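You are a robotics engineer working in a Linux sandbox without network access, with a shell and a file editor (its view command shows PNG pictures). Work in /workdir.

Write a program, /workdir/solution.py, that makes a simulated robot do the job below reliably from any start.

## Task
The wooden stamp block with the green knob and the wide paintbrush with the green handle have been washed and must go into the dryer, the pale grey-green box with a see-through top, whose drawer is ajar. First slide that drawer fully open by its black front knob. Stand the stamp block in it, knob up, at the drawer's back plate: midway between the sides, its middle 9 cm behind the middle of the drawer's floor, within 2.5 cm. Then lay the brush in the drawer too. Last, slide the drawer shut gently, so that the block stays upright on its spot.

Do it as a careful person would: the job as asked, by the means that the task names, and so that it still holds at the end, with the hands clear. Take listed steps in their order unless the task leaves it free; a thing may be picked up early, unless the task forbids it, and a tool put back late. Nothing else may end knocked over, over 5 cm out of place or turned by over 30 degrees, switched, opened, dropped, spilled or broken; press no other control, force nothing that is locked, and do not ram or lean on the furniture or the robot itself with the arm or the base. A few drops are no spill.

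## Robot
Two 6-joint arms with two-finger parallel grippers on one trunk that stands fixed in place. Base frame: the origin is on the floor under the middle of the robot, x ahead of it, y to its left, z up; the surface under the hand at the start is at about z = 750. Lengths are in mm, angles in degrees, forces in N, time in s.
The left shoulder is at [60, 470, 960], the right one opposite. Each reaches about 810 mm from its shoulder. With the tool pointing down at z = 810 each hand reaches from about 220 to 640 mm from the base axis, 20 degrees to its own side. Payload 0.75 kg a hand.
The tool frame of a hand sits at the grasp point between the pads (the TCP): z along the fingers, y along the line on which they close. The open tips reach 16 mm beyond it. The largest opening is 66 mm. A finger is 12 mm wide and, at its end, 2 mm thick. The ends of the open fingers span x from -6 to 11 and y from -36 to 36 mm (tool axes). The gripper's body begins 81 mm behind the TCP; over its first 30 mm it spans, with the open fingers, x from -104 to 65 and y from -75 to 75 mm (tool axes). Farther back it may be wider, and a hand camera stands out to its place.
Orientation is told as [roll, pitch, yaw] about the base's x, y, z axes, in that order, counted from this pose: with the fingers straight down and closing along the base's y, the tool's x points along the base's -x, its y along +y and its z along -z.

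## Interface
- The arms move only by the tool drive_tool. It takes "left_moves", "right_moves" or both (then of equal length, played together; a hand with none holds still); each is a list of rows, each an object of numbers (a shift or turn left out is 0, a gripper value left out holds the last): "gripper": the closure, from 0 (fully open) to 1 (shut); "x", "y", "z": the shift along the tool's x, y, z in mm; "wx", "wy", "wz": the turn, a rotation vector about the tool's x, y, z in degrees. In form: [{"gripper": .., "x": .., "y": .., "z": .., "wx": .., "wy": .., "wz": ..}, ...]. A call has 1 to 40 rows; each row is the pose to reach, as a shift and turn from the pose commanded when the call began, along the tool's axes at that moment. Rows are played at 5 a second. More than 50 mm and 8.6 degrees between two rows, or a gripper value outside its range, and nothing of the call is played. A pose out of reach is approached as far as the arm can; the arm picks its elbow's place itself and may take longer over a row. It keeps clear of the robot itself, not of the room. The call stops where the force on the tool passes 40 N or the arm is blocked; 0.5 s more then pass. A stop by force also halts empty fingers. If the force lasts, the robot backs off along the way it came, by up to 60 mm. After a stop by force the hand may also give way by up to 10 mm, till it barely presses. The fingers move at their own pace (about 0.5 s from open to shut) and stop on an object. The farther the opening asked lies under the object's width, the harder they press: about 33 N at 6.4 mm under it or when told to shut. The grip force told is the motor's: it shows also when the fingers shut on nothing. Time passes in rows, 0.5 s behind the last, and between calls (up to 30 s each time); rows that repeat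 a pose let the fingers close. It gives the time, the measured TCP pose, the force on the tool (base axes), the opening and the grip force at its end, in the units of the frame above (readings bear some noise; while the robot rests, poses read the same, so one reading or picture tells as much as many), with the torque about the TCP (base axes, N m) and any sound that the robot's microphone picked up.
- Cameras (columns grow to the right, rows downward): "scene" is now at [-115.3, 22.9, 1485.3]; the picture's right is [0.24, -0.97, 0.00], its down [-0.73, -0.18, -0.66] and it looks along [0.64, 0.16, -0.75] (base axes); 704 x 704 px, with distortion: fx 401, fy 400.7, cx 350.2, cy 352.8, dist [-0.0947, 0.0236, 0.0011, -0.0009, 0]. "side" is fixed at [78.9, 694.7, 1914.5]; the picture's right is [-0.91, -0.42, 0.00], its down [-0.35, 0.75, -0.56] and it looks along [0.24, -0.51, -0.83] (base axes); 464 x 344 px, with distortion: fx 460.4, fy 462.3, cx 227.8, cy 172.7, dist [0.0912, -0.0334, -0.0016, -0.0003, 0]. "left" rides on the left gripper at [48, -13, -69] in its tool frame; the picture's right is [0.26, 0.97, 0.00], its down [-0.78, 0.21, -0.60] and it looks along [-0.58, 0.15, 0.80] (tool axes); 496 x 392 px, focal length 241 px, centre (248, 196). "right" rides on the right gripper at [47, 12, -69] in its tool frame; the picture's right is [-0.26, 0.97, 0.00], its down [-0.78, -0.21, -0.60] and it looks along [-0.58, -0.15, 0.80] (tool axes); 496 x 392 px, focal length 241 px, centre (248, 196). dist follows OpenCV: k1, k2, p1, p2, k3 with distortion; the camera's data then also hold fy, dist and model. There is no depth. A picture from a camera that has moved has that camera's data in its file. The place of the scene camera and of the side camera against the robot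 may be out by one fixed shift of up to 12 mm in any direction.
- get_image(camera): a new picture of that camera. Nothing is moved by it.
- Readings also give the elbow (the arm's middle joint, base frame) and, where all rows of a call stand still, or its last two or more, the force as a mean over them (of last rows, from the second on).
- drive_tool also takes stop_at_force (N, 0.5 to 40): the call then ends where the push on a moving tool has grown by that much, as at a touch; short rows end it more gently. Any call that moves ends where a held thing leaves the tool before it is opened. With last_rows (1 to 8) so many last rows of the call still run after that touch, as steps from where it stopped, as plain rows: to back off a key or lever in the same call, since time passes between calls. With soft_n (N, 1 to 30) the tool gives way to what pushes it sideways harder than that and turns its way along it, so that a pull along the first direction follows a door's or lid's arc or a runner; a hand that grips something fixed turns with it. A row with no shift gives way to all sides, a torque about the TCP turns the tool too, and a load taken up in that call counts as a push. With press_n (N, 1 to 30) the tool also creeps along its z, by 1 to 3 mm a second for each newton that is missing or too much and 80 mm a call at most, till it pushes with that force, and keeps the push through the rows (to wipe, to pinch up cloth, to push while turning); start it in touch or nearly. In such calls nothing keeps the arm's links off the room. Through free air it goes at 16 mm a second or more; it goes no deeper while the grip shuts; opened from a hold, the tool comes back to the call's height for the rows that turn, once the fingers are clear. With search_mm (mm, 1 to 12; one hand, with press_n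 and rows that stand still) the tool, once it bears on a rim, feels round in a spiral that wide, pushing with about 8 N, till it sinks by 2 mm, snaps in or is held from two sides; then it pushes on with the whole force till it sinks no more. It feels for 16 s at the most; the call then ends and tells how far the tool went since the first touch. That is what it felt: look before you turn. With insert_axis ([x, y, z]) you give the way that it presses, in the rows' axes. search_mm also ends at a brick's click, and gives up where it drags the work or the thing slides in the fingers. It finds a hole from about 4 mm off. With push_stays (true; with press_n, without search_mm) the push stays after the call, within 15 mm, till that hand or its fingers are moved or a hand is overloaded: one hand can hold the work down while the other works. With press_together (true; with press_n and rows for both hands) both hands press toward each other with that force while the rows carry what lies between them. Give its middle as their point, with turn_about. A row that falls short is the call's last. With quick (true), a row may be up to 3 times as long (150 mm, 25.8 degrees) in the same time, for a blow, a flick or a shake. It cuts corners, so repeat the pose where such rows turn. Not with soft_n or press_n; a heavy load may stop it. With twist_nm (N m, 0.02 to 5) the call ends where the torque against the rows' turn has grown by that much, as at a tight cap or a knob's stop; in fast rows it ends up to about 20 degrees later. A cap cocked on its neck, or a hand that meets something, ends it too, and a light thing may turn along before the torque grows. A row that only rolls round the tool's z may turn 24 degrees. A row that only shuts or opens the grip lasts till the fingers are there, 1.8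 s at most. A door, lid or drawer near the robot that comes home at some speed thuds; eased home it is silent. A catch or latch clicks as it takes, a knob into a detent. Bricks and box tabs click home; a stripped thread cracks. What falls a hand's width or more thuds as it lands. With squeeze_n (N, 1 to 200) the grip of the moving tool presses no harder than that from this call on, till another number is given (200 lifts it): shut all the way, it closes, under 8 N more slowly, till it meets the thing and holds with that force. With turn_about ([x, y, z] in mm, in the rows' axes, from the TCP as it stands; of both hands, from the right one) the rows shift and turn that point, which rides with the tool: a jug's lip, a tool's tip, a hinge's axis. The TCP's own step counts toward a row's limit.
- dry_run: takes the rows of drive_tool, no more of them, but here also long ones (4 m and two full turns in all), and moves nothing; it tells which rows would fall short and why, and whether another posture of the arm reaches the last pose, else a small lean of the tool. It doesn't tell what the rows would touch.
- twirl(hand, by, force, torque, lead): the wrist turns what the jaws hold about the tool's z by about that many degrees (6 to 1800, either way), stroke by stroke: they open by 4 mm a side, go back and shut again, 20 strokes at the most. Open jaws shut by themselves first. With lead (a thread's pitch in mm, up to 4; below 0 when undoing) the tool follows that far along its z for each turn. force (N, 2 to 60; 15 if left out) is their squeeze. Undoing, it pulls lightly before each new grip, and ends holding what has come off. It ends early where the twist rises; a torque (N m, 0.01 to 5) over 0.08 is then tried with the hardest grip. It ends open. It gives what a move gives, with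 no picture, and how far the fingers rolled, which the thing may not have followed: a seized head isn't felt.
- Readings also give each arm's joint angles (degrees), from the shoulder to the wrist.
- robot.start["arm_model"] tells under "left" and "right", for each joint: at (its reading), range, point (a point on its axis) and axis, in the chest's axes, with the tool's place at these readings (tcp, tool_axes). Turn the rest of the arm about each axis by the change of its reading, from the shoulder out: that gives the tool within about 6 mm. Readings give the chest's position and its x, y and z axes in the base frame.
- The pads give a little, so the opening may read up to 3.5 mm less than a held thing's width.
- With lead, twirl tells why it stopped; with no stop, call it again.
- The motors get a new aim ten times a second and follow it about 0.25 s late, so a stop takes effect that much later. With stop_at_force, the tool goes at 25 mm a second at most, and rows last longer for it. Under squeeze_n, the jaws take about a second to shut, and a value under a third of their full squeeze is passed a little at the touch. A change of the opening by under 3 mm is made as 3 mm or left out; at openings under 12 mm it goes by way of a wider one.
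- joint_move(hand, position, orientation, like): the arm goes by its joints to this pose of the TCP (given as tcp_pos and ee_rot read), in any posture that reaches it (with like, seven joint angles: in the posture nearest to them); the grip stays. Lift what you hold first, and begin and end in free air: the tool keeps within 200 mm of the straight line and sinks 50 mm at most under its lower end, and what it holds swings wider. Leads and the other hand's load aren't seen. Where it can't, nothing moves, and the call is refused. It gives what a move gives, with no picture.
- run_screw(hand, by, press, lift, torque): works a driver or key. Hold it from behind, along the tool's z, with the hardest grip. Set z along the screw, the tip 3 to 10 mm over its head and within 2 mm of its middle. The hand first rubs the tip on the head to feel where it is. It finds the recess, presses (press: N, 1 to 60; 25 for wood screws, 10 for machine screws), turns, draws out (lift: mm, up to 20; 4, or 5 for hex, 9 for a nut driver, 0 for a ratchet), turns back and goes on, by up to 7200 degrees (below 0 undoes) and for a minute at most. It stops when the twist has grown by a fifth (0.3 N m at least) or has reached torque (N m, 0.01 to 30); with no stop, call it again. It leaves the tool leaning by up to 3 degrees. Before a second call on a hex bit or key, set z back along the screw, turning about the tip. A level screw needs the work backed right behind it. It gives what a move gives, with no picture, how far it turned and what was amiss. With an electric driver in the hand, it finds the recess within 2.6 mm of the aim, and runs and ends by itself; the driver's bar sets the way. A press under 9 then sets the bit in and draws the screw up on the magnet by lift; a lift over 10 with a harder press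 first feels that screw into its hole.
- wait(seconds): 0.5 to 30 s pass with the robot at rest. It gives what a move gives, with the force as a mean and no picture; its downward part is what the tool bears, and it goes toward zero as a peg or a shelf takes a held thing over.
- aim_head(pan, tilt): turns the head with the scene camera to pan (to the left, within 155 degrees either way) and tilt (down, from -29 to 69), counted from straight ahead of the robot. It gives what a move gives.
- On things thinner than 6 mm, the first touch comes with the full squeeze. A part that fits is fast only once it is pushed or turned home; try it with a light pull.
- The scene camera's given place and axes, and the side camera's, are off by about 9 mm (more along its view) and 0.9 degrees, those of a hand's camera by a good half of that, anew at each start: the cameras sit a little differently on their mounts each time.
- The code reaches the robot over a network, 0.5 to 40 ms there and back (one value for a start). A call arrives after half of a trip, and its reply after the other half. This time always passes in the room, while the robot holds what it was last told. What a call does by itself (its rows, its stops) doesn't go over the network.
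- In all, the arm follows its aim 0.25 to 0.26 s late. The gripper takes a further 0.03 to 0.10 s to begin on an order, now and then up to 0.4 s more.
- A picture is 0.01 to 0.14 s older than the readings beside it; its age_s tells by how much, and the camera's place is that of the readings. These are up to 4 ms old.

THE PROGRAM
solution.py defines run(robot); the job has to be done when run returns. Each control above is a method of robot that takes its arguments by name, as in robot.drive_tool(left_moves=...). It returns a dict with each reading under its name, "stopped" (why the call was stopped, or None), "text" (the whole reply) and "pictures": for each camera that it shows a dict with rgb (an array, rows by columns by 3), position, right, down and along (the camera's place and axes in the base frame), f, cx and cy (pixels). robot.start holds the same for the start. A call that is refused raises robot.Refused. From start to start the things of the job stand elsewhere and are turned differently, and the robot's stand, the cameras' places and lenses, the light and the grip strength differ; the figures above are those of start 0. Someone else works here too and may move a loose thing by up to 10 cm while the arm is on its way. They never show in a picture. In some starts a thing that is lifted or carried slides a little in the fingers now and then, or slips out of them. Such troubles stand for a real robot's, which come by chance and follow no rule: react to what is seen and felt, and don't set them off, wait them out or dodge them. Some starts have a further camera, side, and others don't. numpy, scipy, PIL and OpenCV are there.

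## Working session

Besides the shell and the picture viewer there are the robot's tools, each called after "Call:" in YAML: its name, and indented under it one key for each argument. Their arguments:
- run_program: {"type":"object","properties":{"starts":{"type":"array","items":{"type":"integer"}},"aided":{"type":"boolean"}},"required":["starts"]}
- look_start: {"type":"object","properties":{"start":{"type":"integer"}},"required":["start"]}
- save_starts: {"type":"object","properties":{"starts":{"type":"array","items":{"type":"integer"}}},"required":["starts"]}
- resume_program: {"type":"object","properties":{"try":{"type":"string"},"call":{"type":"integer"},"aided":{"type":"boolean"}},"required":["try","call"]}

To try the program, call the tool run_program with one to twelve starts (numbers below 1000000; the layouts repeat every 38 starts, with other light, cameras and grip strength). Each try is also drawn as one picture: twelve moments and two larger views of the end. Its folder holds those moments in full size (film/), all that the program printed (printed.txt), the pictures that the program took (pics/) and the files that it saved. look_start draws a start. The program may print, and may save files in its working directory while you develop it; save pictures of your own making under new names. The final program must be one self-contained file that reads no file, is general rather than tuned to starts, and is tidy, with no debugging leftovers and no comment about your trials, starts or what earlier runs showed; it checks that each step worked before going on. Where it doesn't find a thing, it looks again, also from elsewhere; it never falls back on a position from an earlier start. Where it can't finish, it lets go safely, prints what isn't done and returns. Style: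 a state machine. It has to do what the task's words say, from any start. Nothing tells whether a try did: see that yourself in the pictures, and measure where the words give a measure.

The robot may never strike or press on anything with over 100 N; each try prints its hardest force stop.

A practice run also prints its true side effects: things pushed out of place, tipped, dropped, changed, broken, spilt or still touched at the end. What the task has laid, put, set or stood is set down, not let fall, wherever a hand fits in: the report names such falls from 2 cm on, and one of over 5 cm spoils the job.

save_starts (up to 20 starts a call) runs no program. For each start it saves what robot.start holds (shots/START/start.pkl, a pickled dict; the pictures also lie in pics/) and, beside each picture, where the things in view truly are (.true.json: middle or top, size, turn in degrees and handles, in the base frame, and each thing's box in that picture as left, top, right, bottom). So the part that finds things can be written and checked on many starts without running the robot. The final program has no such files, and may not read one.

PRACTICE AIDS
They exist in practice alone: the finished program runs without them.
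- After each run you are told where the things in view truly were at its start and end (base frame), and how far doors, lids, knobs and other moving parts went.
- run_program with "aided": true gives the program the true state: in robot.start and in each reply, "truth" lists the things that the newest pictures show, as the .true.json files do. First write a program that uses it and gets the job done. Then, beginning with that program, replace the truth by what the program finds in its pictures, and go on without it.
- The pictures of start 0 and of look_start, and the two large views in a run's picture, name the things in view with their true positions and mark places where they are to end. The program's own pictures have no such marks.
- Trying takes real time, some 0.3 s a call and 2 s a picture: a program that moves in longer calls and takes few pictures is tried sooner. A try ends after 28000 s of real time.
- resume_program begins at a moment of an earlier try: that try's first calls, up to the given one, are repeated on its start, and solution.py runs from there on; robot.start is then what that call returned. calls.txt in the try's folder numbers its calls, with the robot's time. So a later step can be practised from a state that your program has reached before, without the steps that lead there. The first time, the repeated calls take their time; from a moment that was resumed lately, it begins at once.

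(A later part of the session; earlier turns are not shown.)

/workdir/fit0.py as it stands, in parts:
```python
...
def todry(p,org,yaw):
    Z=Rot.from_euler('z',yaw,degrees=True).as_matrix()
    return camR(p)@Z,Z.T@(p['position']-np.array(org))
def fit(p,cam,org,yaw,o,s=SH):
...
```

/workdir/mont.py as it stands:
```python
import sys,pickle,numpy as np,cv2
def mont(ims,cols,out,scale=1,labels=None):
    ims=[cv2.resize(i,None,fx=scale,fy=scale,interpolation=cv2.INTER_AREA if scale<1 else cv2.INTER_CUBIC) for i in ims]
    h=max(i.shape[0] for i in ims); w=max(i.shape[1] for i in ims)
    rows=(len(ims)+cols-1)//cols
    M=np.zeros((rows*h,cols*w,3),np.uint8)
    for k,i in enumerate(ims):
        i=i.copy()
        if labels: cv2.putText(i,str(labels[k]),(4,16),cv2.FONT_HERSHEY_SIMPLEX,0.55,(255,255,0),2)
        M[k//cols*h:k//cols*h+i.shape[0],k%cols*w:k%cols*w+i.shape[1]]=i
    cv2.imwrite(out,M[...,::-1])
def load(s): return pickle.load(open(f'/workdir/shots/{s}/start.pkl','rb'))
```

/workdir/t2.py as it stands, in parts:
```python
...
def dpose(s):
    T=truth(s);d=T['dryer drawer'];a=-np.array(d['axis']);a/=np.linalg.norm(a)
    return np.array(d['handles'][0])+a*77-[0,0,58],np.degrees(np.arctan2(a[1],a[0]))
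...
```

View /workdir/v/a.png

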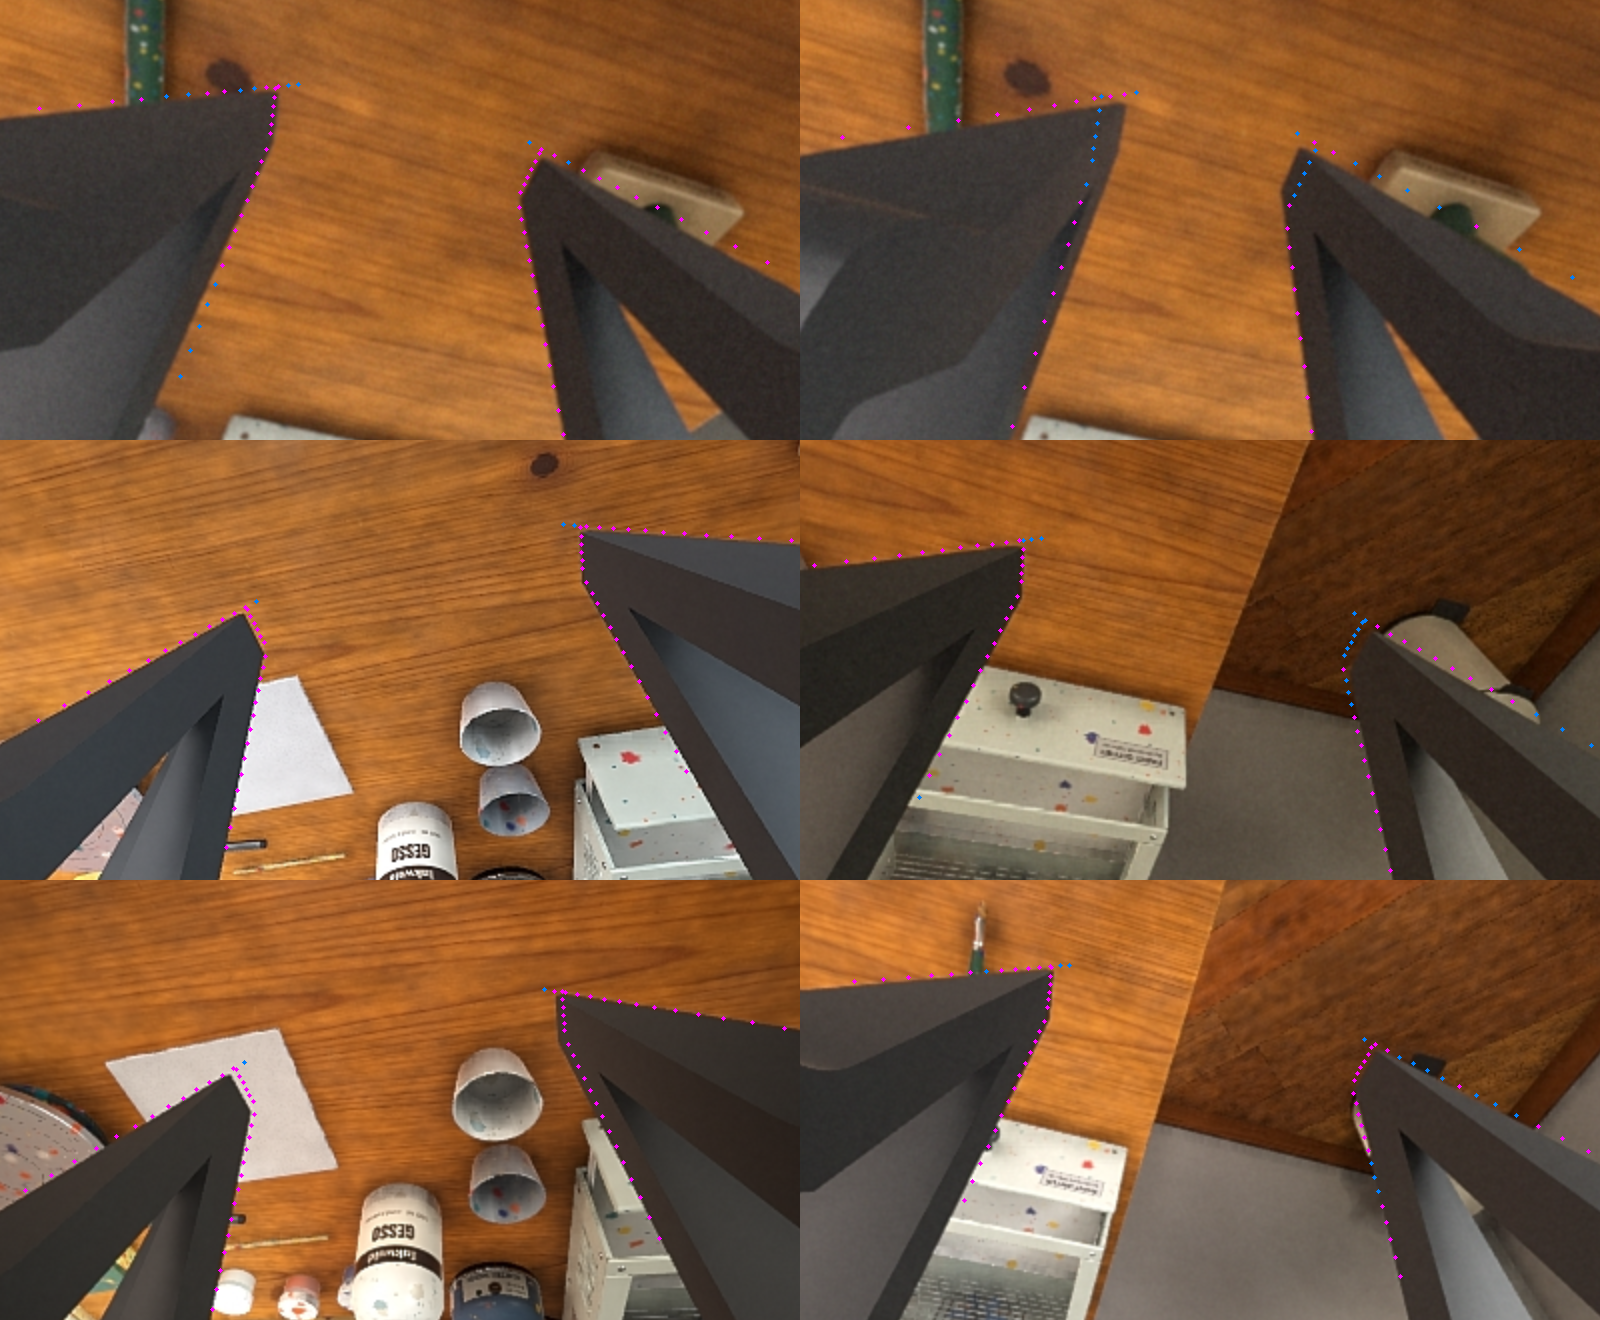

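```bash
mkdir -p /workdir/src; cd /workdir/src; cat > a_geometry.py <<'E'
import itertools
from dataclasses import dataclass

import cv2
import numpy as np
from scipy.ndimage import map_coordinates


class Setback(Exception):
    """A step did not work; the state machine decides whether to try it again."""


# ---------------------------------------------------------------- geometry

UP = np.array([0.0, 0.0, 1.0])
TOOL_DOWN = np.diag([-1.0, 1.0, -1.0, 1.0])


def shift(x=0.0, y=0.0, z=0.0):
    pose = np.eye(4)
    pose[:3, 3] = x, y, z
    return pose


def turn(axis, degrees):
    """A turn about the axis named 'x', 'y' or 'z'."""
    i, j = {"x": (1, 2), "y": (2, 0), "z": (0, 1)}[axis]
    cos, sin = np.cos(np.radians(degrees)), np.sin(np.radians(degrees))
    pose = np.eye(4)
    pose[i, i], pose[i, j], pose[j, i], pose[j, j] = cos, -sin, sin, cos
    return pose


def nudge(six):
    """The pose made of a shift (first three numbers) and a rotation vector."""
    pose = shift(*six[:3])
    pose[:3, :3] = cv2.Rodrigues(np.radians(np.array(six[3:], float)))[0]
    return pose


def inverse(pose):
    result = np.eye(4)
    result[:3, :3] = pose[:3, :3].T
    result[:3, 3] = -pose[:3, 3] @ pose[:3, :3]
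    return result


def gap(start, end):
    """The six numbers for which start @ nudge(six) is end."""
    step = inverse(start) @ end
    r = step[:3, :3]
    axis = np.array([r[2, 1] - r[1, 2], r[0, 2] - r[2, 0], r[1, 0] - r[0, 1]]) / 2
    angle = np.arctan2(np.linalg.norm(axis), (np.trace(r) - 1) / 2)
    return np.r_[step[:3, 3], unit(axis) * np.degrees(angle)]


def apply(pose, points):
    return np.asarray(points, float) @ pose[:3, :3].T + pose[:3, 3]


def unit(vectors):
    return vectors / (np.linalg.norm(vectors, axis=-1, keepdims=True) + 1e-12)


def heading(vector):
    return np.degrees(np.arctan2(vector[1], vector[0]))


def wrap(degrees, period=360):
    return (degrees + period / 2) % period - period / 2


def raised(pose, height):
    return shift(z=height) @ pose


def hand_pose(position, yaw, lean=0.0):
    """Fingers down, closing square to the heading yaw, tips leaning toward it."""
    return shift(*position) @ turn("z", yaw) @ turn("y", -lean) @ TOOL_DOWN


def solve(residuals, guess, soft=np.inf, rounds=4):
    """Gauss-Newton on residuals(x) -> (misfits, priors); misfits beyond soft count ever less.

    Returns x, the misfits and the information matrix.
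    """
    x = np.array(guess, float)
    for _ in range(rounds):
        misfits, priors = residuals(x)
        values = np.r_[misfits, priors]
        slopes = np.array([np.concatenate(residuals(x + 0.01 * e)) - values
                           for e in np.eye(len(x))]) / 0.01
        weights = np.r_[1 / (1 + (misfits / soft) ** 2), np.ones(len(priors))]
        information = (slopes * weights) @ slopes.T
        x -= np.linalg.solve(information + 1e-9 * np.eye(len(x)), (slopes * weights) @ values)
    return x, residuals(x)[0], information


E
cat > b_arm.py <<'E'
# ---------------------------------------------------------------- the arms

UPPER_ARM = (59.5, 0.0, 300.0)
FOREARM = 300.0
WRIST_TO_TCP = 199.7
FULL_OPENING = 66.0
JOINT_LOW = np.array([-165, -90, 16, -165, 12, -168])
JOINT_HIGH = np.array([165, 67, 165, 165, 120, 168])
HAND_CAMERAS = {
    "left": ((47.6, -12.5, -69.5), (0.256, 0.967, 0.0), (-0.577, 0.153, 0.802)),
    "right": ((47.6, 12.5, -70.0), (-0.256, 0.967, 0.0), (-0.577, -0.153, 0.802)),
}


def camera_pose(position, right, along):
    along = unit(np.array(along, float))
    down = unit(np.cross(along, right))
    pose = shift(*position)
    pose[:3, :3] = np.c_[np.cross(down, along), down, along]
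    return pose


class Arm:
    """One arm. Its poses are true ones: the survey keeps the joints' offsets up to date."""

    def __init__(self, robot, side):
        self.robot, self.side = robot, side
        self.mirror = 1 if side == "right" else -1
        self.shoulder = (np.array(robot.start["chest position"])
                         + robot.start["arm_model"][side]["point"][1])
        self.offsets = np.zeros(6)
        self.mount = camera_pose(*HAND_CAMERAS[side])
        self.take(robot.start)
        self.aim = self.read.copy()

    def take(self, reply):
        self.read = np.delete(reply[self.side + "_joint angles"], 2)
        self.width = reply[self.side + "_width"]

    @property
    def joints(self):
        return self.read + self.offsets

    @property
    def pose(self):
        return self.forward(self.joints)

    def forward(self, joints):
        waist, shoulder, elbow, twist, wrist, roll = joints
        return (shift(*self.shoulder) @ turn("z", self.mirror * waist) @ turn("y", shoulder)
                @ shift(*UPPER_ARM) @ turn("y", elbow - 90) @ shift(FOREARM)
                @ turn("x", self.mirror * twist) @ turn("y", wrist)
                @ turn("x", self.mirror * roll) @ shift(WRIST_TO_TCP) @ turn("y", 90))

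    def joints_for(self, pose):
        """The elbow-up joint angles for a pose, whatever their range; None if too far."""
        wrist = pose[:3, 3] - WRIST_TO_TCP * pose[:3, 2] - self.shoulder
        upper, span = np.linalg.norm(UPPER_ARM), np.linalg.norm(wrist)
        if not 100 < span < upper + FOREARM - 1:
            return None
        rise = np.arcsin(wrist[2] / span)
        at_shoulder = np.arccos((upper ** 2 + span ** 2 - FOREARM ** 2) / (2 * upper * span))
        at_wrist = np.arccos((FOREARM ** 2 + span ** 2 - upper ** 2) / (2 * FOREARM * span))
        waist, dip = heading(wrist), np.degrees(at_wrist - rise)
        shoulder = np.degrees(np.arctan2(UPPER_ARM[2], UPPER_ARM[0]) - rise - at_shoulder)
        r = turn("y", -dip) @ turn("z", -waist) @ pose @ turn("y", -90)
        twist, bend, roll = np.degrees([np.arctan2(r[1, 0], -r[2, 0]),
                                        np.arccos(np.clip(r[0, 0], -1, 1)),
                                        np.arctan2(r[0, 1], r[0, 2])])
        return np.array([self.mirror * waist, shoulder, dip - shoulder + 90,
                         self.mirror * twist, bend, self.mirror * roll])

    def spare(self, pose):
        """How many degrees the tightest joint has left at a pose; below 0 out of reach."""
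        joints = self.joints_for(pose)
        if joints is None:
            return -90.0
        read = joints - self.offsets
        return min((read - JOINT_LOW).min(), (JOINT_HIGH - read).min())

    def friction_band(self, read):
        """By how much the joints trail their aim when they have been rising and falling."""
        reach = np.hypot(*(apply(self.forward(read), (0, 0, -120)) - self.shoulder)[:2])
        return (np.array([-0.15, -0.45, -0.45, -0.15, -0.1, -0.2]),
                np.array([0.15, 0.0034 * reach, 0.45, 0.15, 0.35, 0.2]))

    def follow(self, path):
        """Runs through true joint angles, aiming ahead of each joint by its friction."""
        lag, before, aims = self.read - self.aim, self.read, []
        felt = lag if np.abs(path[-1] - self.joints).max() < 2.5 else np.zeros(6)
        for read in np.array(path) - self.offsets:
            rising, falling = self.friction_band(read)
            lag = np.clip(lag - 3 * (read - before),
                          np.minimum(rising, felt), np.maximum(falling, felt))
            last = aims[-1] if aims else self.aim
            step = gap(self.forward(last), self.forward(read - lag))
            parts = 1 + int(max(np.linalg.norm(step[:3]) / 44, np.linalg.norm(step[3:]) / 7.5))
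            aims.extend(np.linspace(last, read - lag, parts + 1)[1:])
            before = read
        while aims:
            start, rows = self.forward(self.aim), []
            while aims and len(rows) < 40:
                six = gap(start, self.forward(aims[0]))
                if np.linalg.norm(six[3:]) > 150:
                    break
                rows.append(dict(zip(("x", "y", "z", "wx", "wy", "wz"), six.tolist())))
                self.aim = aims.pop(0)
            self.play(rows)

    def play(self, rows, **options):
        reply = self.robot.drive_tool(**{self.side + "_moves": rows}, **options)
        self.take(reply)
        return reply

    def line(self, target, pace=25.0):
        """A straight move that eases in and out; pace is its longest row in mm."""
        start = self.pose
        six = gap(start, target)
        rows = 1.5 * max(np.linalg.norm(six[:3]) / pace, np.linalg.norm(six[3:]) / (pace / 4))
        path = [self.joints_for(start @ nudge(six * part)) for part in eased(rows)]
        if any(joints is None for joints in path):
            raise Setback(f"the {self.side} hand cannot reach that far")
        self.follow(path)

    def sweep(self, target, pace=35.0):
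        """A move by the joints that eases in and out."""
        start, end = self.joints, self.joints_for(target)
        rows = 1.5 * max(np.linalg.norm(target[:3, 3] - self.pose[:3, 3]) / pace,
                         np.abs(end - start).max() / (pace / 5))
        self.follow([start + (end - start) * part for part in eased(rows)])

    def settle(self, target, within=1.5):
        """Takes up what friction has left of a move."""
        for _ in range(4):
            if np.linalg.norm(self.pose[:3, 3] - target[:3, 3]) < within:
                break
            self.line(target, 6)

    def grip(self, width, rows=3, **options):
        self.play([{"gripper": 1 - width / FULL_OPENING}] * rows, **options)


def eased(rows):
    t = np.linspace(0, 1, max(2, int(np.ceil(rows))) + 1)[1:]
    return t * t * (3 - 2 * t)


E
cat > c_dryer.py <<'E'
# ---------------------------------------------------------------- pictures

class View:
    """A picture with its lens and the camera's pose (x right, y down, z along)."""

    def __init__(self, picture, arm=None):
        self.rgb, self.arm = picture["rgb"], arm
        self.smooth = cv2.GaussianBlur(self.rgb.astype(np.float32), (0, 0), 0.8)
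        self.focal = np.array([picture["f"], picture.get("fy", picture["f"])])
        self.centre = np.array([picture["cx"], picture["cy"]]) - 0.5
        self.dist = np.array(picture.get("dist", np.zeros(5)), float)
        self.told = camera_pose(picture["position"], picture["right"], picture["along"])
        self.pose = self.told
        self.clear = np.ones(self.rgb.shape[:2], np.uint8)
        if arm:
            self.read, self.width = arm.read, arm.width

    def project(self, points, pose=None):
        local = apply(inverse(self.pose if pose is None else pose), points)
        flat = np.clip(local[..., :2] / np.maximum(local[..., 2:], 1), -20, 20)
        r2 = np.minimum((flat ** 2).sum(-1, keepdims=True), 3)
        k1, k2, p1, p2 = self.dist[:4]
        skew = np.array([p2, p1])
        flat = flat * (1 + k1 * r2 + k2 * r2 * r2 + 2 * (flat @ skew)[..., None]) + skew * r2
        return flat * self.focal + self.centre

    def rays(self, pixels):
        flat = (np.array(pixels, float).reshape(-1, 1, 2) - self.centre) / self.focal
        flat = cv2.undistortPoints(flat, np.eye(3), self.dist)[:, 0]
        return unit(np.c_[flat, np.ones(len(flat))]) @ self.pose[:3, :3].T

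    def on_level(self, pixels, z):
        rays, eye = self.rays(pixels), self.pose[:3, 3]
        return eye + rays * (z - eye[2]) / np.minimum(rays[:, 2:], -0.01)

    def shows(self, pixels):
        """Which pixels lie in the picture and clear of the hand's own fingers."""
        size = np.array(self.clear.shape[::-1])
        index = np.clip(np.round(pixels), 0, size - 1).astype(int)
        inside = ((pixels > 2) & (pixels < size - 3)).all(-1)
        return inside & (self.clear[index[..., 1], index[..., 0]] > 0)


def sample(image, pixels):
    return map_coordinates(image, [pixels[..., 1], pixels[..., 0]], order=1, mode="nearest")


@dataclass
class Edges:
    """Points on a model's edges, the edges' directions, and the way to their brighter side."""
    points: np.ndarray
    along: np.ndarray
    brighter: np.ndarray

    @classmethod
    def of(cls, lines):
        parts = [(np.linspace(a, b, count), np.tile(unit(np.subtract(b, a)), (count, 1)),
                  np.tile(brighter, (count, 1))) for a, b, brighter, count in lines]
        return cls(*(np.vstack(column) for column in zip(*parts)))

    def match(self, view, image, pose, reach, least):
        """Per point: whether a step in brightness lies within reach, where, and its normal."""
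        pixels = view.project(self.points, pose)
        normals = unit(view.project(self.points + self.along, pose) - pixels)[:, ::-1] * (-1, 1)
        toward = view.project(self.points + self.brighter, pose) - pixels
        normals *= np.sign((normals * toward).sum(1))[:, None]
        steps = np.arange(-reach - 1, reach + 1.01, 0.5)
        profile = sample(image, pixels[:, None] + normals[:, None] * steps[:, None])
        steps = steps[2:-2]
        rise = (profile[:, 4:] - profile[:, :-4]) / (profile.max(1)[:, None] + 25)
        rise *= 1 - 0.4 * (steps / reach) ** 2
        rows, best = np.arange(len(rise)), np.clip(rise.argmax(1), 1, len(steps) - 2)
        before, peak, after = (rise[rows, best + k] for k in (-1, 0, 1))
        fine = np.clip((before - after) / np.minimum(before - 2 * peak + after, -1e-9) / 2, -1, 1)
        return peak > least, pixels + normals * (steps[best] + fine / 2)[:, None], normals


# ---------------------------------------------------------------- the dryer
# The dryer's frame lies on the desk under the middle of the housing's front:
# x points into the housing, y to its left.

DESK_Z = 750.0
DRAWER_TRAVEL = 205.0
KNOB = np.array([-24.0, 0.0, 58.0])
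KNOB_RADIUS = 12.0
PLATE_FRONT, PLATE_BACK, PLATE_HALF, PLATE_LOW, PLATE_TOP = -6.8, -1.0, 134.2, 9.6, 102.0
HOUSING_DEPTH, HOUSING_HALF, HOUSING_TOP = 270.0, 135.0, 104.0
WINDOW_FRONT, WINDOW_BACK, WINDOW_HALF = 21.0, 199.3, 114.1
PLATE_POINTS = 88


def dryer_edges(opening, eye):
    """The pale front plate's outline, then the edges of the housing's top, seen from eye."""
    front, back, top = PLATE_FRONT - opening, PLATE_BACK - opening, HOUSING_TOP
    end = PLATE_HALF - 6
    lines = [((front, -end, PLATE_LOW), (front, end, PLATE_LOW), UP, 30),
             ((back, -end, PLATE_TOP), (back, end, PLATE_TOP), -UP, 30)]
    for side in (1, -1):
        x, y = back if eye[1] * side > PLATE_HALF else front, side * PLATE_HALF
        lines.append(((x, y, PLATE_LOW + 6), (x, y, PLATE_TOP - 6), (0, -side, 0), 14))
    for side in (1, -1):
        y = side * WINDOW_HALF
        lines.append(((WINDOW_FRONT + 6, y, top), (WINDOW_BACK - 6, y, top), (0, side, 0), 14))
        if eye[1] * side < HOUSING_HALF:
            y = side * HOUSING_HALF
            lines.append(((6, y, top), (HOUSING_DEPTH - 6, y, top), (0, -side, 0), 14))
    for x, z, brighter in ((0, PLATE_TOP, UP), (WINDOW_FRONT, top, (-1, 0, 0)),
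                           (WINDOW_BACK, top, (1, 0, 0)), (HOUSING_DEPTH, top, (-1, 0, 0))):
        lines.append(((x, 6 - WINDOW_HALF, z), (x, WINDOW_HALF - 6, z), brighter, 14))
    return Edges.of(lines)


def match_dryer(view, pose, opening, reach):
    """Matches the dryer's edges for a camera at pose in the dryer's frame."""
    eye = pose[:3, 3]
    edges = dryer_edges(opening, eye)
    found, pixels, normals = edges.match(view, view.smooth[..., 2], pose, reach, 0.04)
    on_plate = np.arange(len(found)) < PLATE_POINTS
    part = (-opening - 3 - eye[0]) / (edges.points[:, 0] - eye[0] + 1e-9)
    crossing = eye + (edges.points - eye) * part[:, None]
    hidden = (~on_plate & (part > 0) & (part < 1) & (np.abs(crossing[:, 1]) < PLATE_HALF)
              & (crossing[:, 2] < PLATE_TOP + 5))
    shown = view.shows(view.project(edges.points, pose)) & ~hidden
    use = found & shown
    return edges.points[use], pixels[use], normals[use], on_plate[use], shown.sum()


@dataclass
class Sighting:
    """The dryer as one picture shows it."""
    view: View
    pose: np.ndarray      # the camera in the dryer's frame
    opening: float
    weight: np.ndarray    # whitens a gap from that pose
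    plate_hits: int
    housing_hits: int
    share: float          # of the edge points in sight, those that fit


def fit_dryer(view, guess, opening, doubt, reaches, start=np.zeros(7)):
    """Fits the camera's pose and the drawer's opening; doubt is (mm, degrees, mm of opening)."""
    spread, x = np.repeat(doubt, (3, 3, 1)), start
    for reach in reaches:
        points, pixels, normals, on_plate, shown = match_dryer(
            view, guess @ nudge(x[:6]), opening + x[6], reach)
        if len(points) < 30:
            return None
        points[on_plate, 0] += x[6]

        def residuals(x):
            moved = points - np.outer(on_plate, (x[6], 0, 0))
            misses = view.project(moved, guess @ nudge(x[:6])) - pixels
            return (misses * normals).sum(1), x / spread

        x, misfits, information = solve(residuals, x, reach / 4, 3)
    hits = np.abs(misfits) < 0.8
    slack = np.diag(np.repeat((1.2, 0.15), 3) ** 2)
    weight = np.linalg.cholesky(np.linalg.inv(2 * np.linalg.inv(information)[:6, :6] + slack)).T
    return Sighting(view, guess @ nudge(x[:6]), opening + x[6], weight,
                    hits[on_plate].sum(), hits[~on_plate].sum(), hits.sum() / shown)


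def dark_spots(view, radius):
    """Pixels at which a dark disc of that radius lies on a pale ground, the clearest first."""
    size = int(radius * 2.2) + 1
    distance = np.hypot(*np.mgrid[-size:size + 1, -size:size + 1]) / radius
    disc, ring = (distance < 0.75) * 1.0, ((distance > 1.4) & (distance < 2.1)) * 1.0
    score = (cv2.filter2D(view.smooth[..., 2], -1, ring / ring.sum())
             - 1.4 * cv2.filter2D(view.smooth.max(2), -1, disc / disc.sum())) * view.clear
    peaks = np.argwhere((score == cv2.dilate(score, np.ones((size, size)))) & (score > 5))
    return peaks[np.argsort(-score[tuple(peaks.T)])][:, ::-1].astype(float)


def best_sighting(sightings):
    good = [s for s in sightings
            if s and s.plate_hits >= 35 and s.housing_hits >= 20 and s.share > 0.55]
    return max(good, key=lambda s: s.plate_hits + s.housing_hits, default=None)


def search_dryer(view):
    """Looks all over a picture from the head for the black knob within the dryer's edges."""
    spots = dark_spots(view, KNOB_RADIUS * view.focal[0] / 950)
    knobs = view.on_level(spots, DESK_Z + KNOB[2]) if len(spots) else []
    trials = []
    for knob in [knob for knob in knobs if np.hypot(*knob[:2]) < 1100][:8]:
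        facing = heading(knob - view.pose[:3, 3])
        for yaw, opening in itertools.product(facing + np.arange(-72, 73, 4), range(10, 210, 20)):
            dryer = shift(*knob) @ turn("z", yaw) @ shift(*(-KNOB + (opening, 0, 0)))
            guess = inverse(dryer) @ view.pose
            trials.append((len(match_dryer(view, guess, opening, 2.5)[0]), guess, opening))
    trials.sort(key=lambda trial: -trial[0])
    return best_sighting(fit_dryer(view, guess, opening, (30, 3, 30), (6, 4, 3, 2, 2))
                         for _, guess, opening in trials[:12])


def sight_dryer(view, dryer, opening, opening_doubt=3.0):
    """Finds the dryer in a picture whose camera may be several degrees off."""
    guess = inverse(dryer) @ view.pose
    knob = apply(inverse(guess), KNOB - (opening, 0, 0))
    starts = [np.zeros(7)]
    spots = dark_spots(view, KNOB_RADIUS * view.focal[0] / np.linalg.norm(knob))
    rays = view.rays(spots) @ view.pose[:3, :3] if len(spots) else []
    for ray in [ray for ray in rays if ray @ unit(knob) > np.cos(np.radians(16))][:2]:
        onto = np.degrees(np.cross(ray, unit(knob)))
        for roll, nearer in itertools.product((0, -5, 5), (0, -18, 18)):
            starts.append(np.r_[unit(knob) * nearer, onto + unit(knob) * roll, 0])
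    return best_sighting(fit_dryer(view, guess, opening, (20, 6, opening_doubt),
                                   (9, 6, 4, 3, 2.5), start) for start in starts)


# ---------------------------------------------------------------- self-calibration

class Survey:
    """Ties the arms, the cameras and the dryer together from all sightings of the dryer."""

    def __init__(self, arms):
        self.arms, self.sightings = arms, []
        self.origin = np.eye(4)
        self.mounts = {side: arm.mount for side, arm in arms.items()}
        self.spread = np.r_[50, 50, 2, 10, 9, 9, 9, 0.6, 0.6, 0.6,
                            np.tile([0.8, 1.2, 1.8, 2.5, 2.5, 2.5, 4, 3, 5, 0.4, 0.4, 0.4], 2)]
        self.values = np.zeros(len(self.spread))

    @staticmethod
    def part(side):
        first = 10 if side == "left" else 22
        return slice(first, first + 6), slice(first + 6, first + 12)

    def dryer(self, values=None):
        x, y, z, yaw = (self.values if values is None else values)[:4]
        return self.origin @ shift(x, y, z) @ turn("z", yaw)

    def camera(self, view, values=None):
        values = self.values if values is None else values
        if not view.arm:
            return view.told @ nudge(values[4:10])
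        offsets, mount = self.part(view.arm.side)
        return (view.arm.forward(view.read + values[offsets]) @ self.mounts[view.arm.side]
                @ nudge(values[mount]))

    def add(self, sighting):
        if not self.sightings:
            seen = sighting.view.pose @ inverse(sighting.pose)
            self.origin = shift(*seen[:2, 3], DESK_Z) @ turn("z", heading(seen[:3, 0]))
        self.sightings.append(sighting)

        def residuals(values):
            back = inverse(self.dryer(values))
            misfits = [s.weight @ gap(s.pose, back @ self.camera(s.view, values))
                       for s in self.sightings]
            return np.concatenate(misfits), values / self.spread

        solve(residuals, self.values, rounds=1)
        self.values = solve(residuals, solve(residuals, self.values, rounds=2)[0], 2.5, 2)[0]
        for side, arm in self.arms.items():
            offsets, mount = self.part(side)
            arm.offsets, arm.mount = self.values[offsets], self.mounts[side] @ nudge(self.values[mount])


E
cd /workdir; cat > t9.py <<'E'
from mont import *
from t2 import dpose
import time
exec(open('src/a_geometry.py').read()+open('src/b_arm.py').read()+open('src/c_dryer.py').read())
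np.set_printoptions(suppress=True,precision=1,linewidth=200)
for s in range(38):
    d=load(s);v=View(d['pictures']['scene']);t=time.time();r=search_dryer(v);o,y=dpose(s)
    if not r: print(s,'none');continue
    D=v.pose@inverse(r.pose);print(s,D[:3,3]-o,round(heading(D[:3,0])-y,1),round(r.opening,1),r.plate_hits,r.housing_hits,round(r.share,2),round(time.time()-t,1))
E
python3 t9.py
```

```text
0 [ 0.4 -8.5  6. ] -0.2 49.4 88 94 0.98 4.7
1 [-5.1 -1.6  8. ] -0.1 49.1 70 75 0.78 4.4
2 [ -5.9   3.2 -12.6] 0.3 48.3 88 110 0.99 4.5
3 [ 3.2  0.2 -8.7] 0.2 49.4 78 86 0.88 4.2
4 [  7.8  -2.2 -12.8] 0.1 48.9 76 108 0.92 3.6
5 [ 6.3 11.9 -1.2] 0.2 49.1 78 99 0.88 3.4
6 [  8.4 -15.5 -12.2] -0.3 49.3 88 96 0.99 2.5
7 [-10.8  -4.6 -14.8] 0.9 49.1 79 89 0.84 2.9
8 [ -6.5   9.2 -16.4] -0.3 49.3 88 97 0.99 3.1
9 [-6.1  0.6  8.6] -0.3 49.3 87 108 0.98 4.0
10 [ -8.4 -36.8  -6.7] 0.2 48.5 75 91 0.89 4.7
11 [ -9.5 -24.9  15. ] -0.1 49.6 88 92 0.97 4.3
12 [-14.3   1.6   1.5] -0.0 49.7 82 95 0.88 4.4
13 [-11.7   1.8   7.3] -0.7 49.5 84 61 0.78 4.7
14 [ -7.1 -13.    5. ] -0.6 48.9 88 105 0.96 4.4
15 [  3.  -24.   -9.1] 0.5 49.2 88 83 0.86 2.4
16 [ 1.3 -1.7  2.9] -0.1 49.6 74 88 0.87 2.5
17 [-0.2 28.6  7.1] 0.9 49.4 73 84 0.84 2.5
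18 [-10.1  -7.3   1.2] -0.3 48.9 88 90 0.96 2.5
19 [-14.3  13.8 -16.4] -0.1 49.2 83 84 0.84 2.5
20 [-16.7  -8.2  -0.3] -0.2 48.4 85 96 0.97 3.1
21 none
22 [-9.2  5.7 -6.7] 0.1 49.1 88 95 0.98 4.0
23 [-19.1  -5.5 -11.2] -0.2 49.4 80 96 0.95 4.1
24 [ -6.6  11.8 -19.7] 0.3 48.7 88 93 0.97 3.7
25 [-2.4 16.4 -0.9] 1.9 48.2 85 90 0.88 2.8
26 [ 5.3 -5.5 -7.3] -0.8 49.4 81 91 0.92 2.6
27 [0.5 4.5 2.2] 0.4 49.0 88 72 0.86 2.9
28 [-11.3   0.8  -4.2] 0.8 49.2 88 90 0.96 3.1
29 [-21.5  33.    4.7] 1.2 47.4 74 89 0.88 2.4
30 [-3.5  2.9  5.9] -0.1 49.4 82 101 0.92 3.4
31 [ -8.2  13.  -18.1] -0.1 48.6 88 91 0.96 3.9
32 [-5.2 11.5 -9.4] -0.2 49.5 88 101 0.94 4.1
33 [-19.1   5.4   3.7] -0.2 47.9 70 77 0.79 3.7
34 [7.7 8.2 2.1] -0.1 49.3 84 77 0.87 2.9
35 [-12.7  -2.1 -12.3] -0.0 48.6 76 105 0.9 2.7
36 [-6.5 -2.6 -4.8] -0.6 49.3 88 77 0.89 2.4
37 [ -3.6   7.5 -13.8] 0.1 49.0 88 95 0.98 2.5
```

```bash
cd /workdir; ls; ls src; wc -l src/*; cat src/a_geometry.py src/b_arm.py
```

```text
ba0.py
cal.pkl
fit0.py
geo.py
kin.py
lib0.py
mont.py
pics
runs
shots
solution.py
src
start0
summ.py
t1.py
t2.py
t3.py
t4.py
t5.py
t6.py
t7.py
t8.py
t9.py
v
a_geometry.py
b_arm.py
c_dryer.py
   98 src/a_geometry.py
  147 src/b_arm.py
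  259 src/c_dryer.py
  504 total
import itertools
from dataclasses import dataclass

import cv2
import numpy as np
from scipy.ndimage import map_coordinates


class Setback(Exception):
    """A step did not work; the state machine decides whether to try it again."""


# ---------------------------------------------------------------- geometry

UP = np.array([0.0, 0.0, 1.0])
TOOL_DOWN = np.diag([-1.0, 1.0, -1.0, 1.0])


def shift(x=0.0, y=0.0, z=0.0):
    pose = np.eye(4)
    pose[:3, 3] = x, y, z
    return pose


def turn(axis, degrees):
    """A turn about the axis named 'x', 'y' or 'z'."""
    i, j = {"x": (1, 2), "y": (2, 0), "z": (0, 1)}[axis]
    cos, sin = np.cos(np.radians(degrees)), np.sin(np.radians(degrees))
    pose = np.eye(4)
    pose[i, i], pose[i, j], pose[j, i], pose[j, j] = cos, -sin, sin, cos
    return pose


def nudge(six):
    """The pose made of a shift (first three numbers) and a rotation vector."""
    pose = shift(*six[:3])
    pose[:3, :3] = cv2.Rodrigues(np.radians(np.array(six[3:], float)))[0]
    return pose


def inverse(pose):
    result = np.eye(4)
    result[:3, :3] = pose[:3, :3].T
    result[:3, 3] = -pose[:3, 3] @ pose[:3, :3]
    return result


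def gap(start, end):
    """The six numbers for which start @ nudge(six) is end."""
    step = inverse(start) @ end
    r = step[:3, :3]
    axis = np.array([r[2, 1] - r[1, 2], r[0, 2] - r[2, 0], r[1, 0] - r[0, 1]]) / 2
    angle = np.arctan2(np.linalg.norm(axis), (np.trace(r) - 1) / 2)
    return np.r_[step[:3, 3], unit(axis) * np.degrees(angle)]


def apply(pose, points):
    return np.asarray(points, float) @ pose[:3, :3].T + pose[:3, 3]


def unit(vectors):
    return vectors / (np.linalg.norm(vectors, axis=-1, keepdims=True) + 1e-12)


def heading(vector):
    return np.degrees(np.arctan2(vector[1], vector[0]))


def wrap(degrees, period=360):
    return (degrees + period / 2) % period - period / 2


def raised(pose, height):
    return shift(z=height) @ pose


def hand_pose(position, yaw, lean=0.0):
    """Fingers down, closing square to the heading yaw, tips leaning toward it."""
    return shift(*position) @ turn("z", yaw) @ turn("y", -lean) @ TOOL_DOWN


def solve(residuals, guess, soft=np.inf, rounds=4):
    """Gauss-Newton on residuals(x) -> (misfits, priors); misfits beyond soft count ever less.

    Returns x, the misfits and the information matrix.
    """
    x = np.array(guess, float)
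    for _ in range(rounds):
        misfits, priors = residuals(x)
        values = np.r_[misfits, priors]
        slopes = np.array([np.concatenate(residuals(x + 0.01 * e)) - values
                           for e in np.eye(len(x))]) / 0.01
        weights = np.r_[1 / (1 + (misfits / soft) ** 2), np.ones(len(priors))]
        information = (slopes * weights) @ slopes.T
        x -= np.linalg.solve(information + 1e-9 * np.eye(len(x)), (slopes * weights) @ values)
    return x, residuals(x)[0], information


# ---------------------------------------------------------------- the arms

UPPER_ARM = (59.5, 0.0, 300.0)
FOREARM = 300.0
WRIST_TO_TCP = 199.7
FULL_OPENING = 66.0
JOINT_LOW = np.array([-165, -90, 16, -165, 12, -168])
JOINT_HIGH = np.array([165, 67, 165, 165, 120, 168])
HAND_CAMERAS = {
    "left": ((47.6, -12.5, -69.5), (0.256, 0.967, 0.0), (-0.577, 0.153, 0.802)),
    "right": ((47.6, 12.5, -70.0), (-0.256, 0.967, 0.0), (-0.577, -0.153, 0.802)),
}


def camera_pose(position, right, along):
    along = unit(np.array(along, float))
    down = unit(np.cross(along, right))
    pose = shift(*position)
    pose[:3, :3] = np.c_[np.cross(down, along), down, along]
    return pose


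class Arm:
    """One arm. Its poses are true ones: the survey keeps the joints' offsets up to date."""

    def __init__(self, robot, side):
        self.robot, self.side = robot, side
        self.mirror = 1 if side == "right" else -1
        self.shoulder = (np.array(robot.start["chest position"])
                         + robot.start["arm_model"][side]["point"][1])
        self.offsets = np.zeros(6)
        self.mount = camera_pose(*HAND_CAMERAS[side])
        self.take(robot.start)
        self.aim = self.read.copy()

    def take(self, reply):
        self.read = np.delete(reply[self.side + "_joint angles"], 2)
        self.width = reply[self.side + "_width"]

    @property
    def joints(self):
        return self.read + self.offsets

    @property
    def pose(self):
        return self.forward(self.joints)

    def forward(self, joints):
        waist, shoulder, elbow, twist, wrist, roll = joints
        return (shift(*self.shoulder) @ turn("z", self.mirror * waist) @ turn("y", shoulder)
                @ shift(*UPPER_ARM) @ turn("y", elbow - 90) @ shift(FOREARM)
                @ turn("x", self.mirror * twist) @ turn("y", wrist)
                @ turn("x", self.mirror * roll) @ shift(WRIST_TO_TCP) @ turn("y", 90))

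    def joints_for(self, pose):
        """The elbow-up joint angles for a pose, whatever their range; None if too far."""
        wrist = pose[:3, 3] - WRIST_TO_TCP * pose[:3, 2] - self.shoulder
        upper, span = np.linalg.norm(UPPER_ARM), np.linalg.norm(wrist)
        if not 100 < span < upper + FOREARM - 1:
            return None
        rise = np.arcsin(wrist[2] / span)
        at_shoulder = np.arccos((upper ** 2 + span ** 2 - FOREARM ** 2) / (2 * upper * span))
        at_wrist = np.arccos((FOREARM ** 2 + span ** 2 - upper ** 2) / (2 * FOREARM * span))
        waist, dip = heading(wrist), np.degrees(at_wrist - rise)
        shoulder = np.degrees(np.arctan2(UPPER_ARM[2], UPPER_ARM[0]) - rise - at_shoulder)
        r = turn("y", -dip) @ turn("z", -waist) @ pose @ turn("y", -90)
        twist, bend, roll = np.degrees([np.arctan2(r[1, 0], -r[2, 0]),
                                        np.arccos(np.clip(r[0, 0], -1, 1)),
                                        np.arctan2(r[0, 1], r[0, 2])])
        return np.array([self.mirror * waist, shoulder, dip - shoulder + 90,
                         self.mirror * twist, bend, self.mirror * roll])

    def spare(self, pose):
        """How many degrees the tightest joint has left at a pose; below 0 out of reach."""
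        joints = self.joints_for(pose)
        if joints is None:
            return -90.0
        read = joints - self.offsets
        return min((read - JOINT_LOW).min(), (JOINT_HIGH - read).min())

    def friction_band(self, read):
        """By how much the joints trail their aim when they have been rising and falling."""
        reach = np.hypot(*(apply(self.forward(read), (0, 0, -120)) - self.shoulder)[:2])
        return (np.array([-0.15, -0.45, -0.45, -0.15, -0.1, -0.2]),
                np.array([0.15, 0.0034 * reach, 0.45, 0.15, 0.35, 0.2]))

    def follow(self, path):
        """Runs through true joint angles, aiming ahead of each joint by its friction."""
        lag, before, aims = self.read - self.aim, self.read, []
        felt = lag if np.abs(path[-1] - self.joints).max() < 2.5 else np.zeros(6)
        for read in np.array(path) - self.offsets:
            rising, falling = self.friction_band(read)
            lag = np.clip(lag - 3 * (read - before),
                          np.minimum(rising, felt), np.maximum(falling, felt))
            last = aims[-1] if aims else self.aim
            step = gap(self.forward(last), self.forward(read - lag))
            parts = 1 + int(max(np.linalg.norm(step[:3]) / 44, np.linalg.norm(step[3:]) / 7.5))
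            aims.extend(np.linspace(last, read - lag, parts + 1)[1:])
            before = read
        while aims:
            start, rows = self.forward(self.aim), []
            while aims and len(rows) < 40:
                six = gap(start, self.forward(aims[0]))
                if np.linalg.norm(six[3:]) > 150:
                    break
                rows.append(dict(zip(("x", "y", "z", "wx", "wy", "wz"), six.tolist())))
                self.aim = aims.pop(0)
            self.play(rows)

    def play(self, rows, **options):
        reply = self.robot.drive_tool(**{self.side + "_moves": rows}, **options)
        self.take(reply)
        return reply

    def line(self, target, pace=25.0):
        """A straight move that eases in and out; pace is its longest row in mm."""
        start = self.pose
        six = gap(start, target)
        rows = 1.5 * max(np.linalg.norm(six[:3]) / pace, np.linalg.norm(six[3:]) / (pace / 4))
        path = [self.joints_for(start @ nudge(six * part)) for part in eased(rows)]
        if any(joints is None for joints in path):
            raise Setback(f"the {self.side} hand cannot reach that far")
        self.follow(path)

    def sweep(self, target, pace=35.0):
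        """A move by the joints that eases in and out."""
        start, end = self.joints, self.joints_for(target)
        rows = 1.5 * max(np.linalg.norm(target[:3, 3] - self.pose[:3, 3]) / pace,
                         np.abs(end - start).max() / (pace / 5))
        self.follow([start + (end - start) * part for part in eased(rows)])

    def settle(self, target, within=1.5):
        """Takes up what friction has left of a move."""
        for _ in range(4):
            if np.linalg.norm(self.pose[:3, 3] - target[:3, 3]) < within:
                break
            self.line(target, 6)

    def grip(self, width, rows=3, **options):
        self.play([{"gripper": 1 - width / FULL_OPENING}] * rows, **options)


def eased(rows):
    t = np.linspace(0, 1, max(2, int(np.ceil(rows))) + 1)[1:]
    return t * t * (3 - 2 * t)
```

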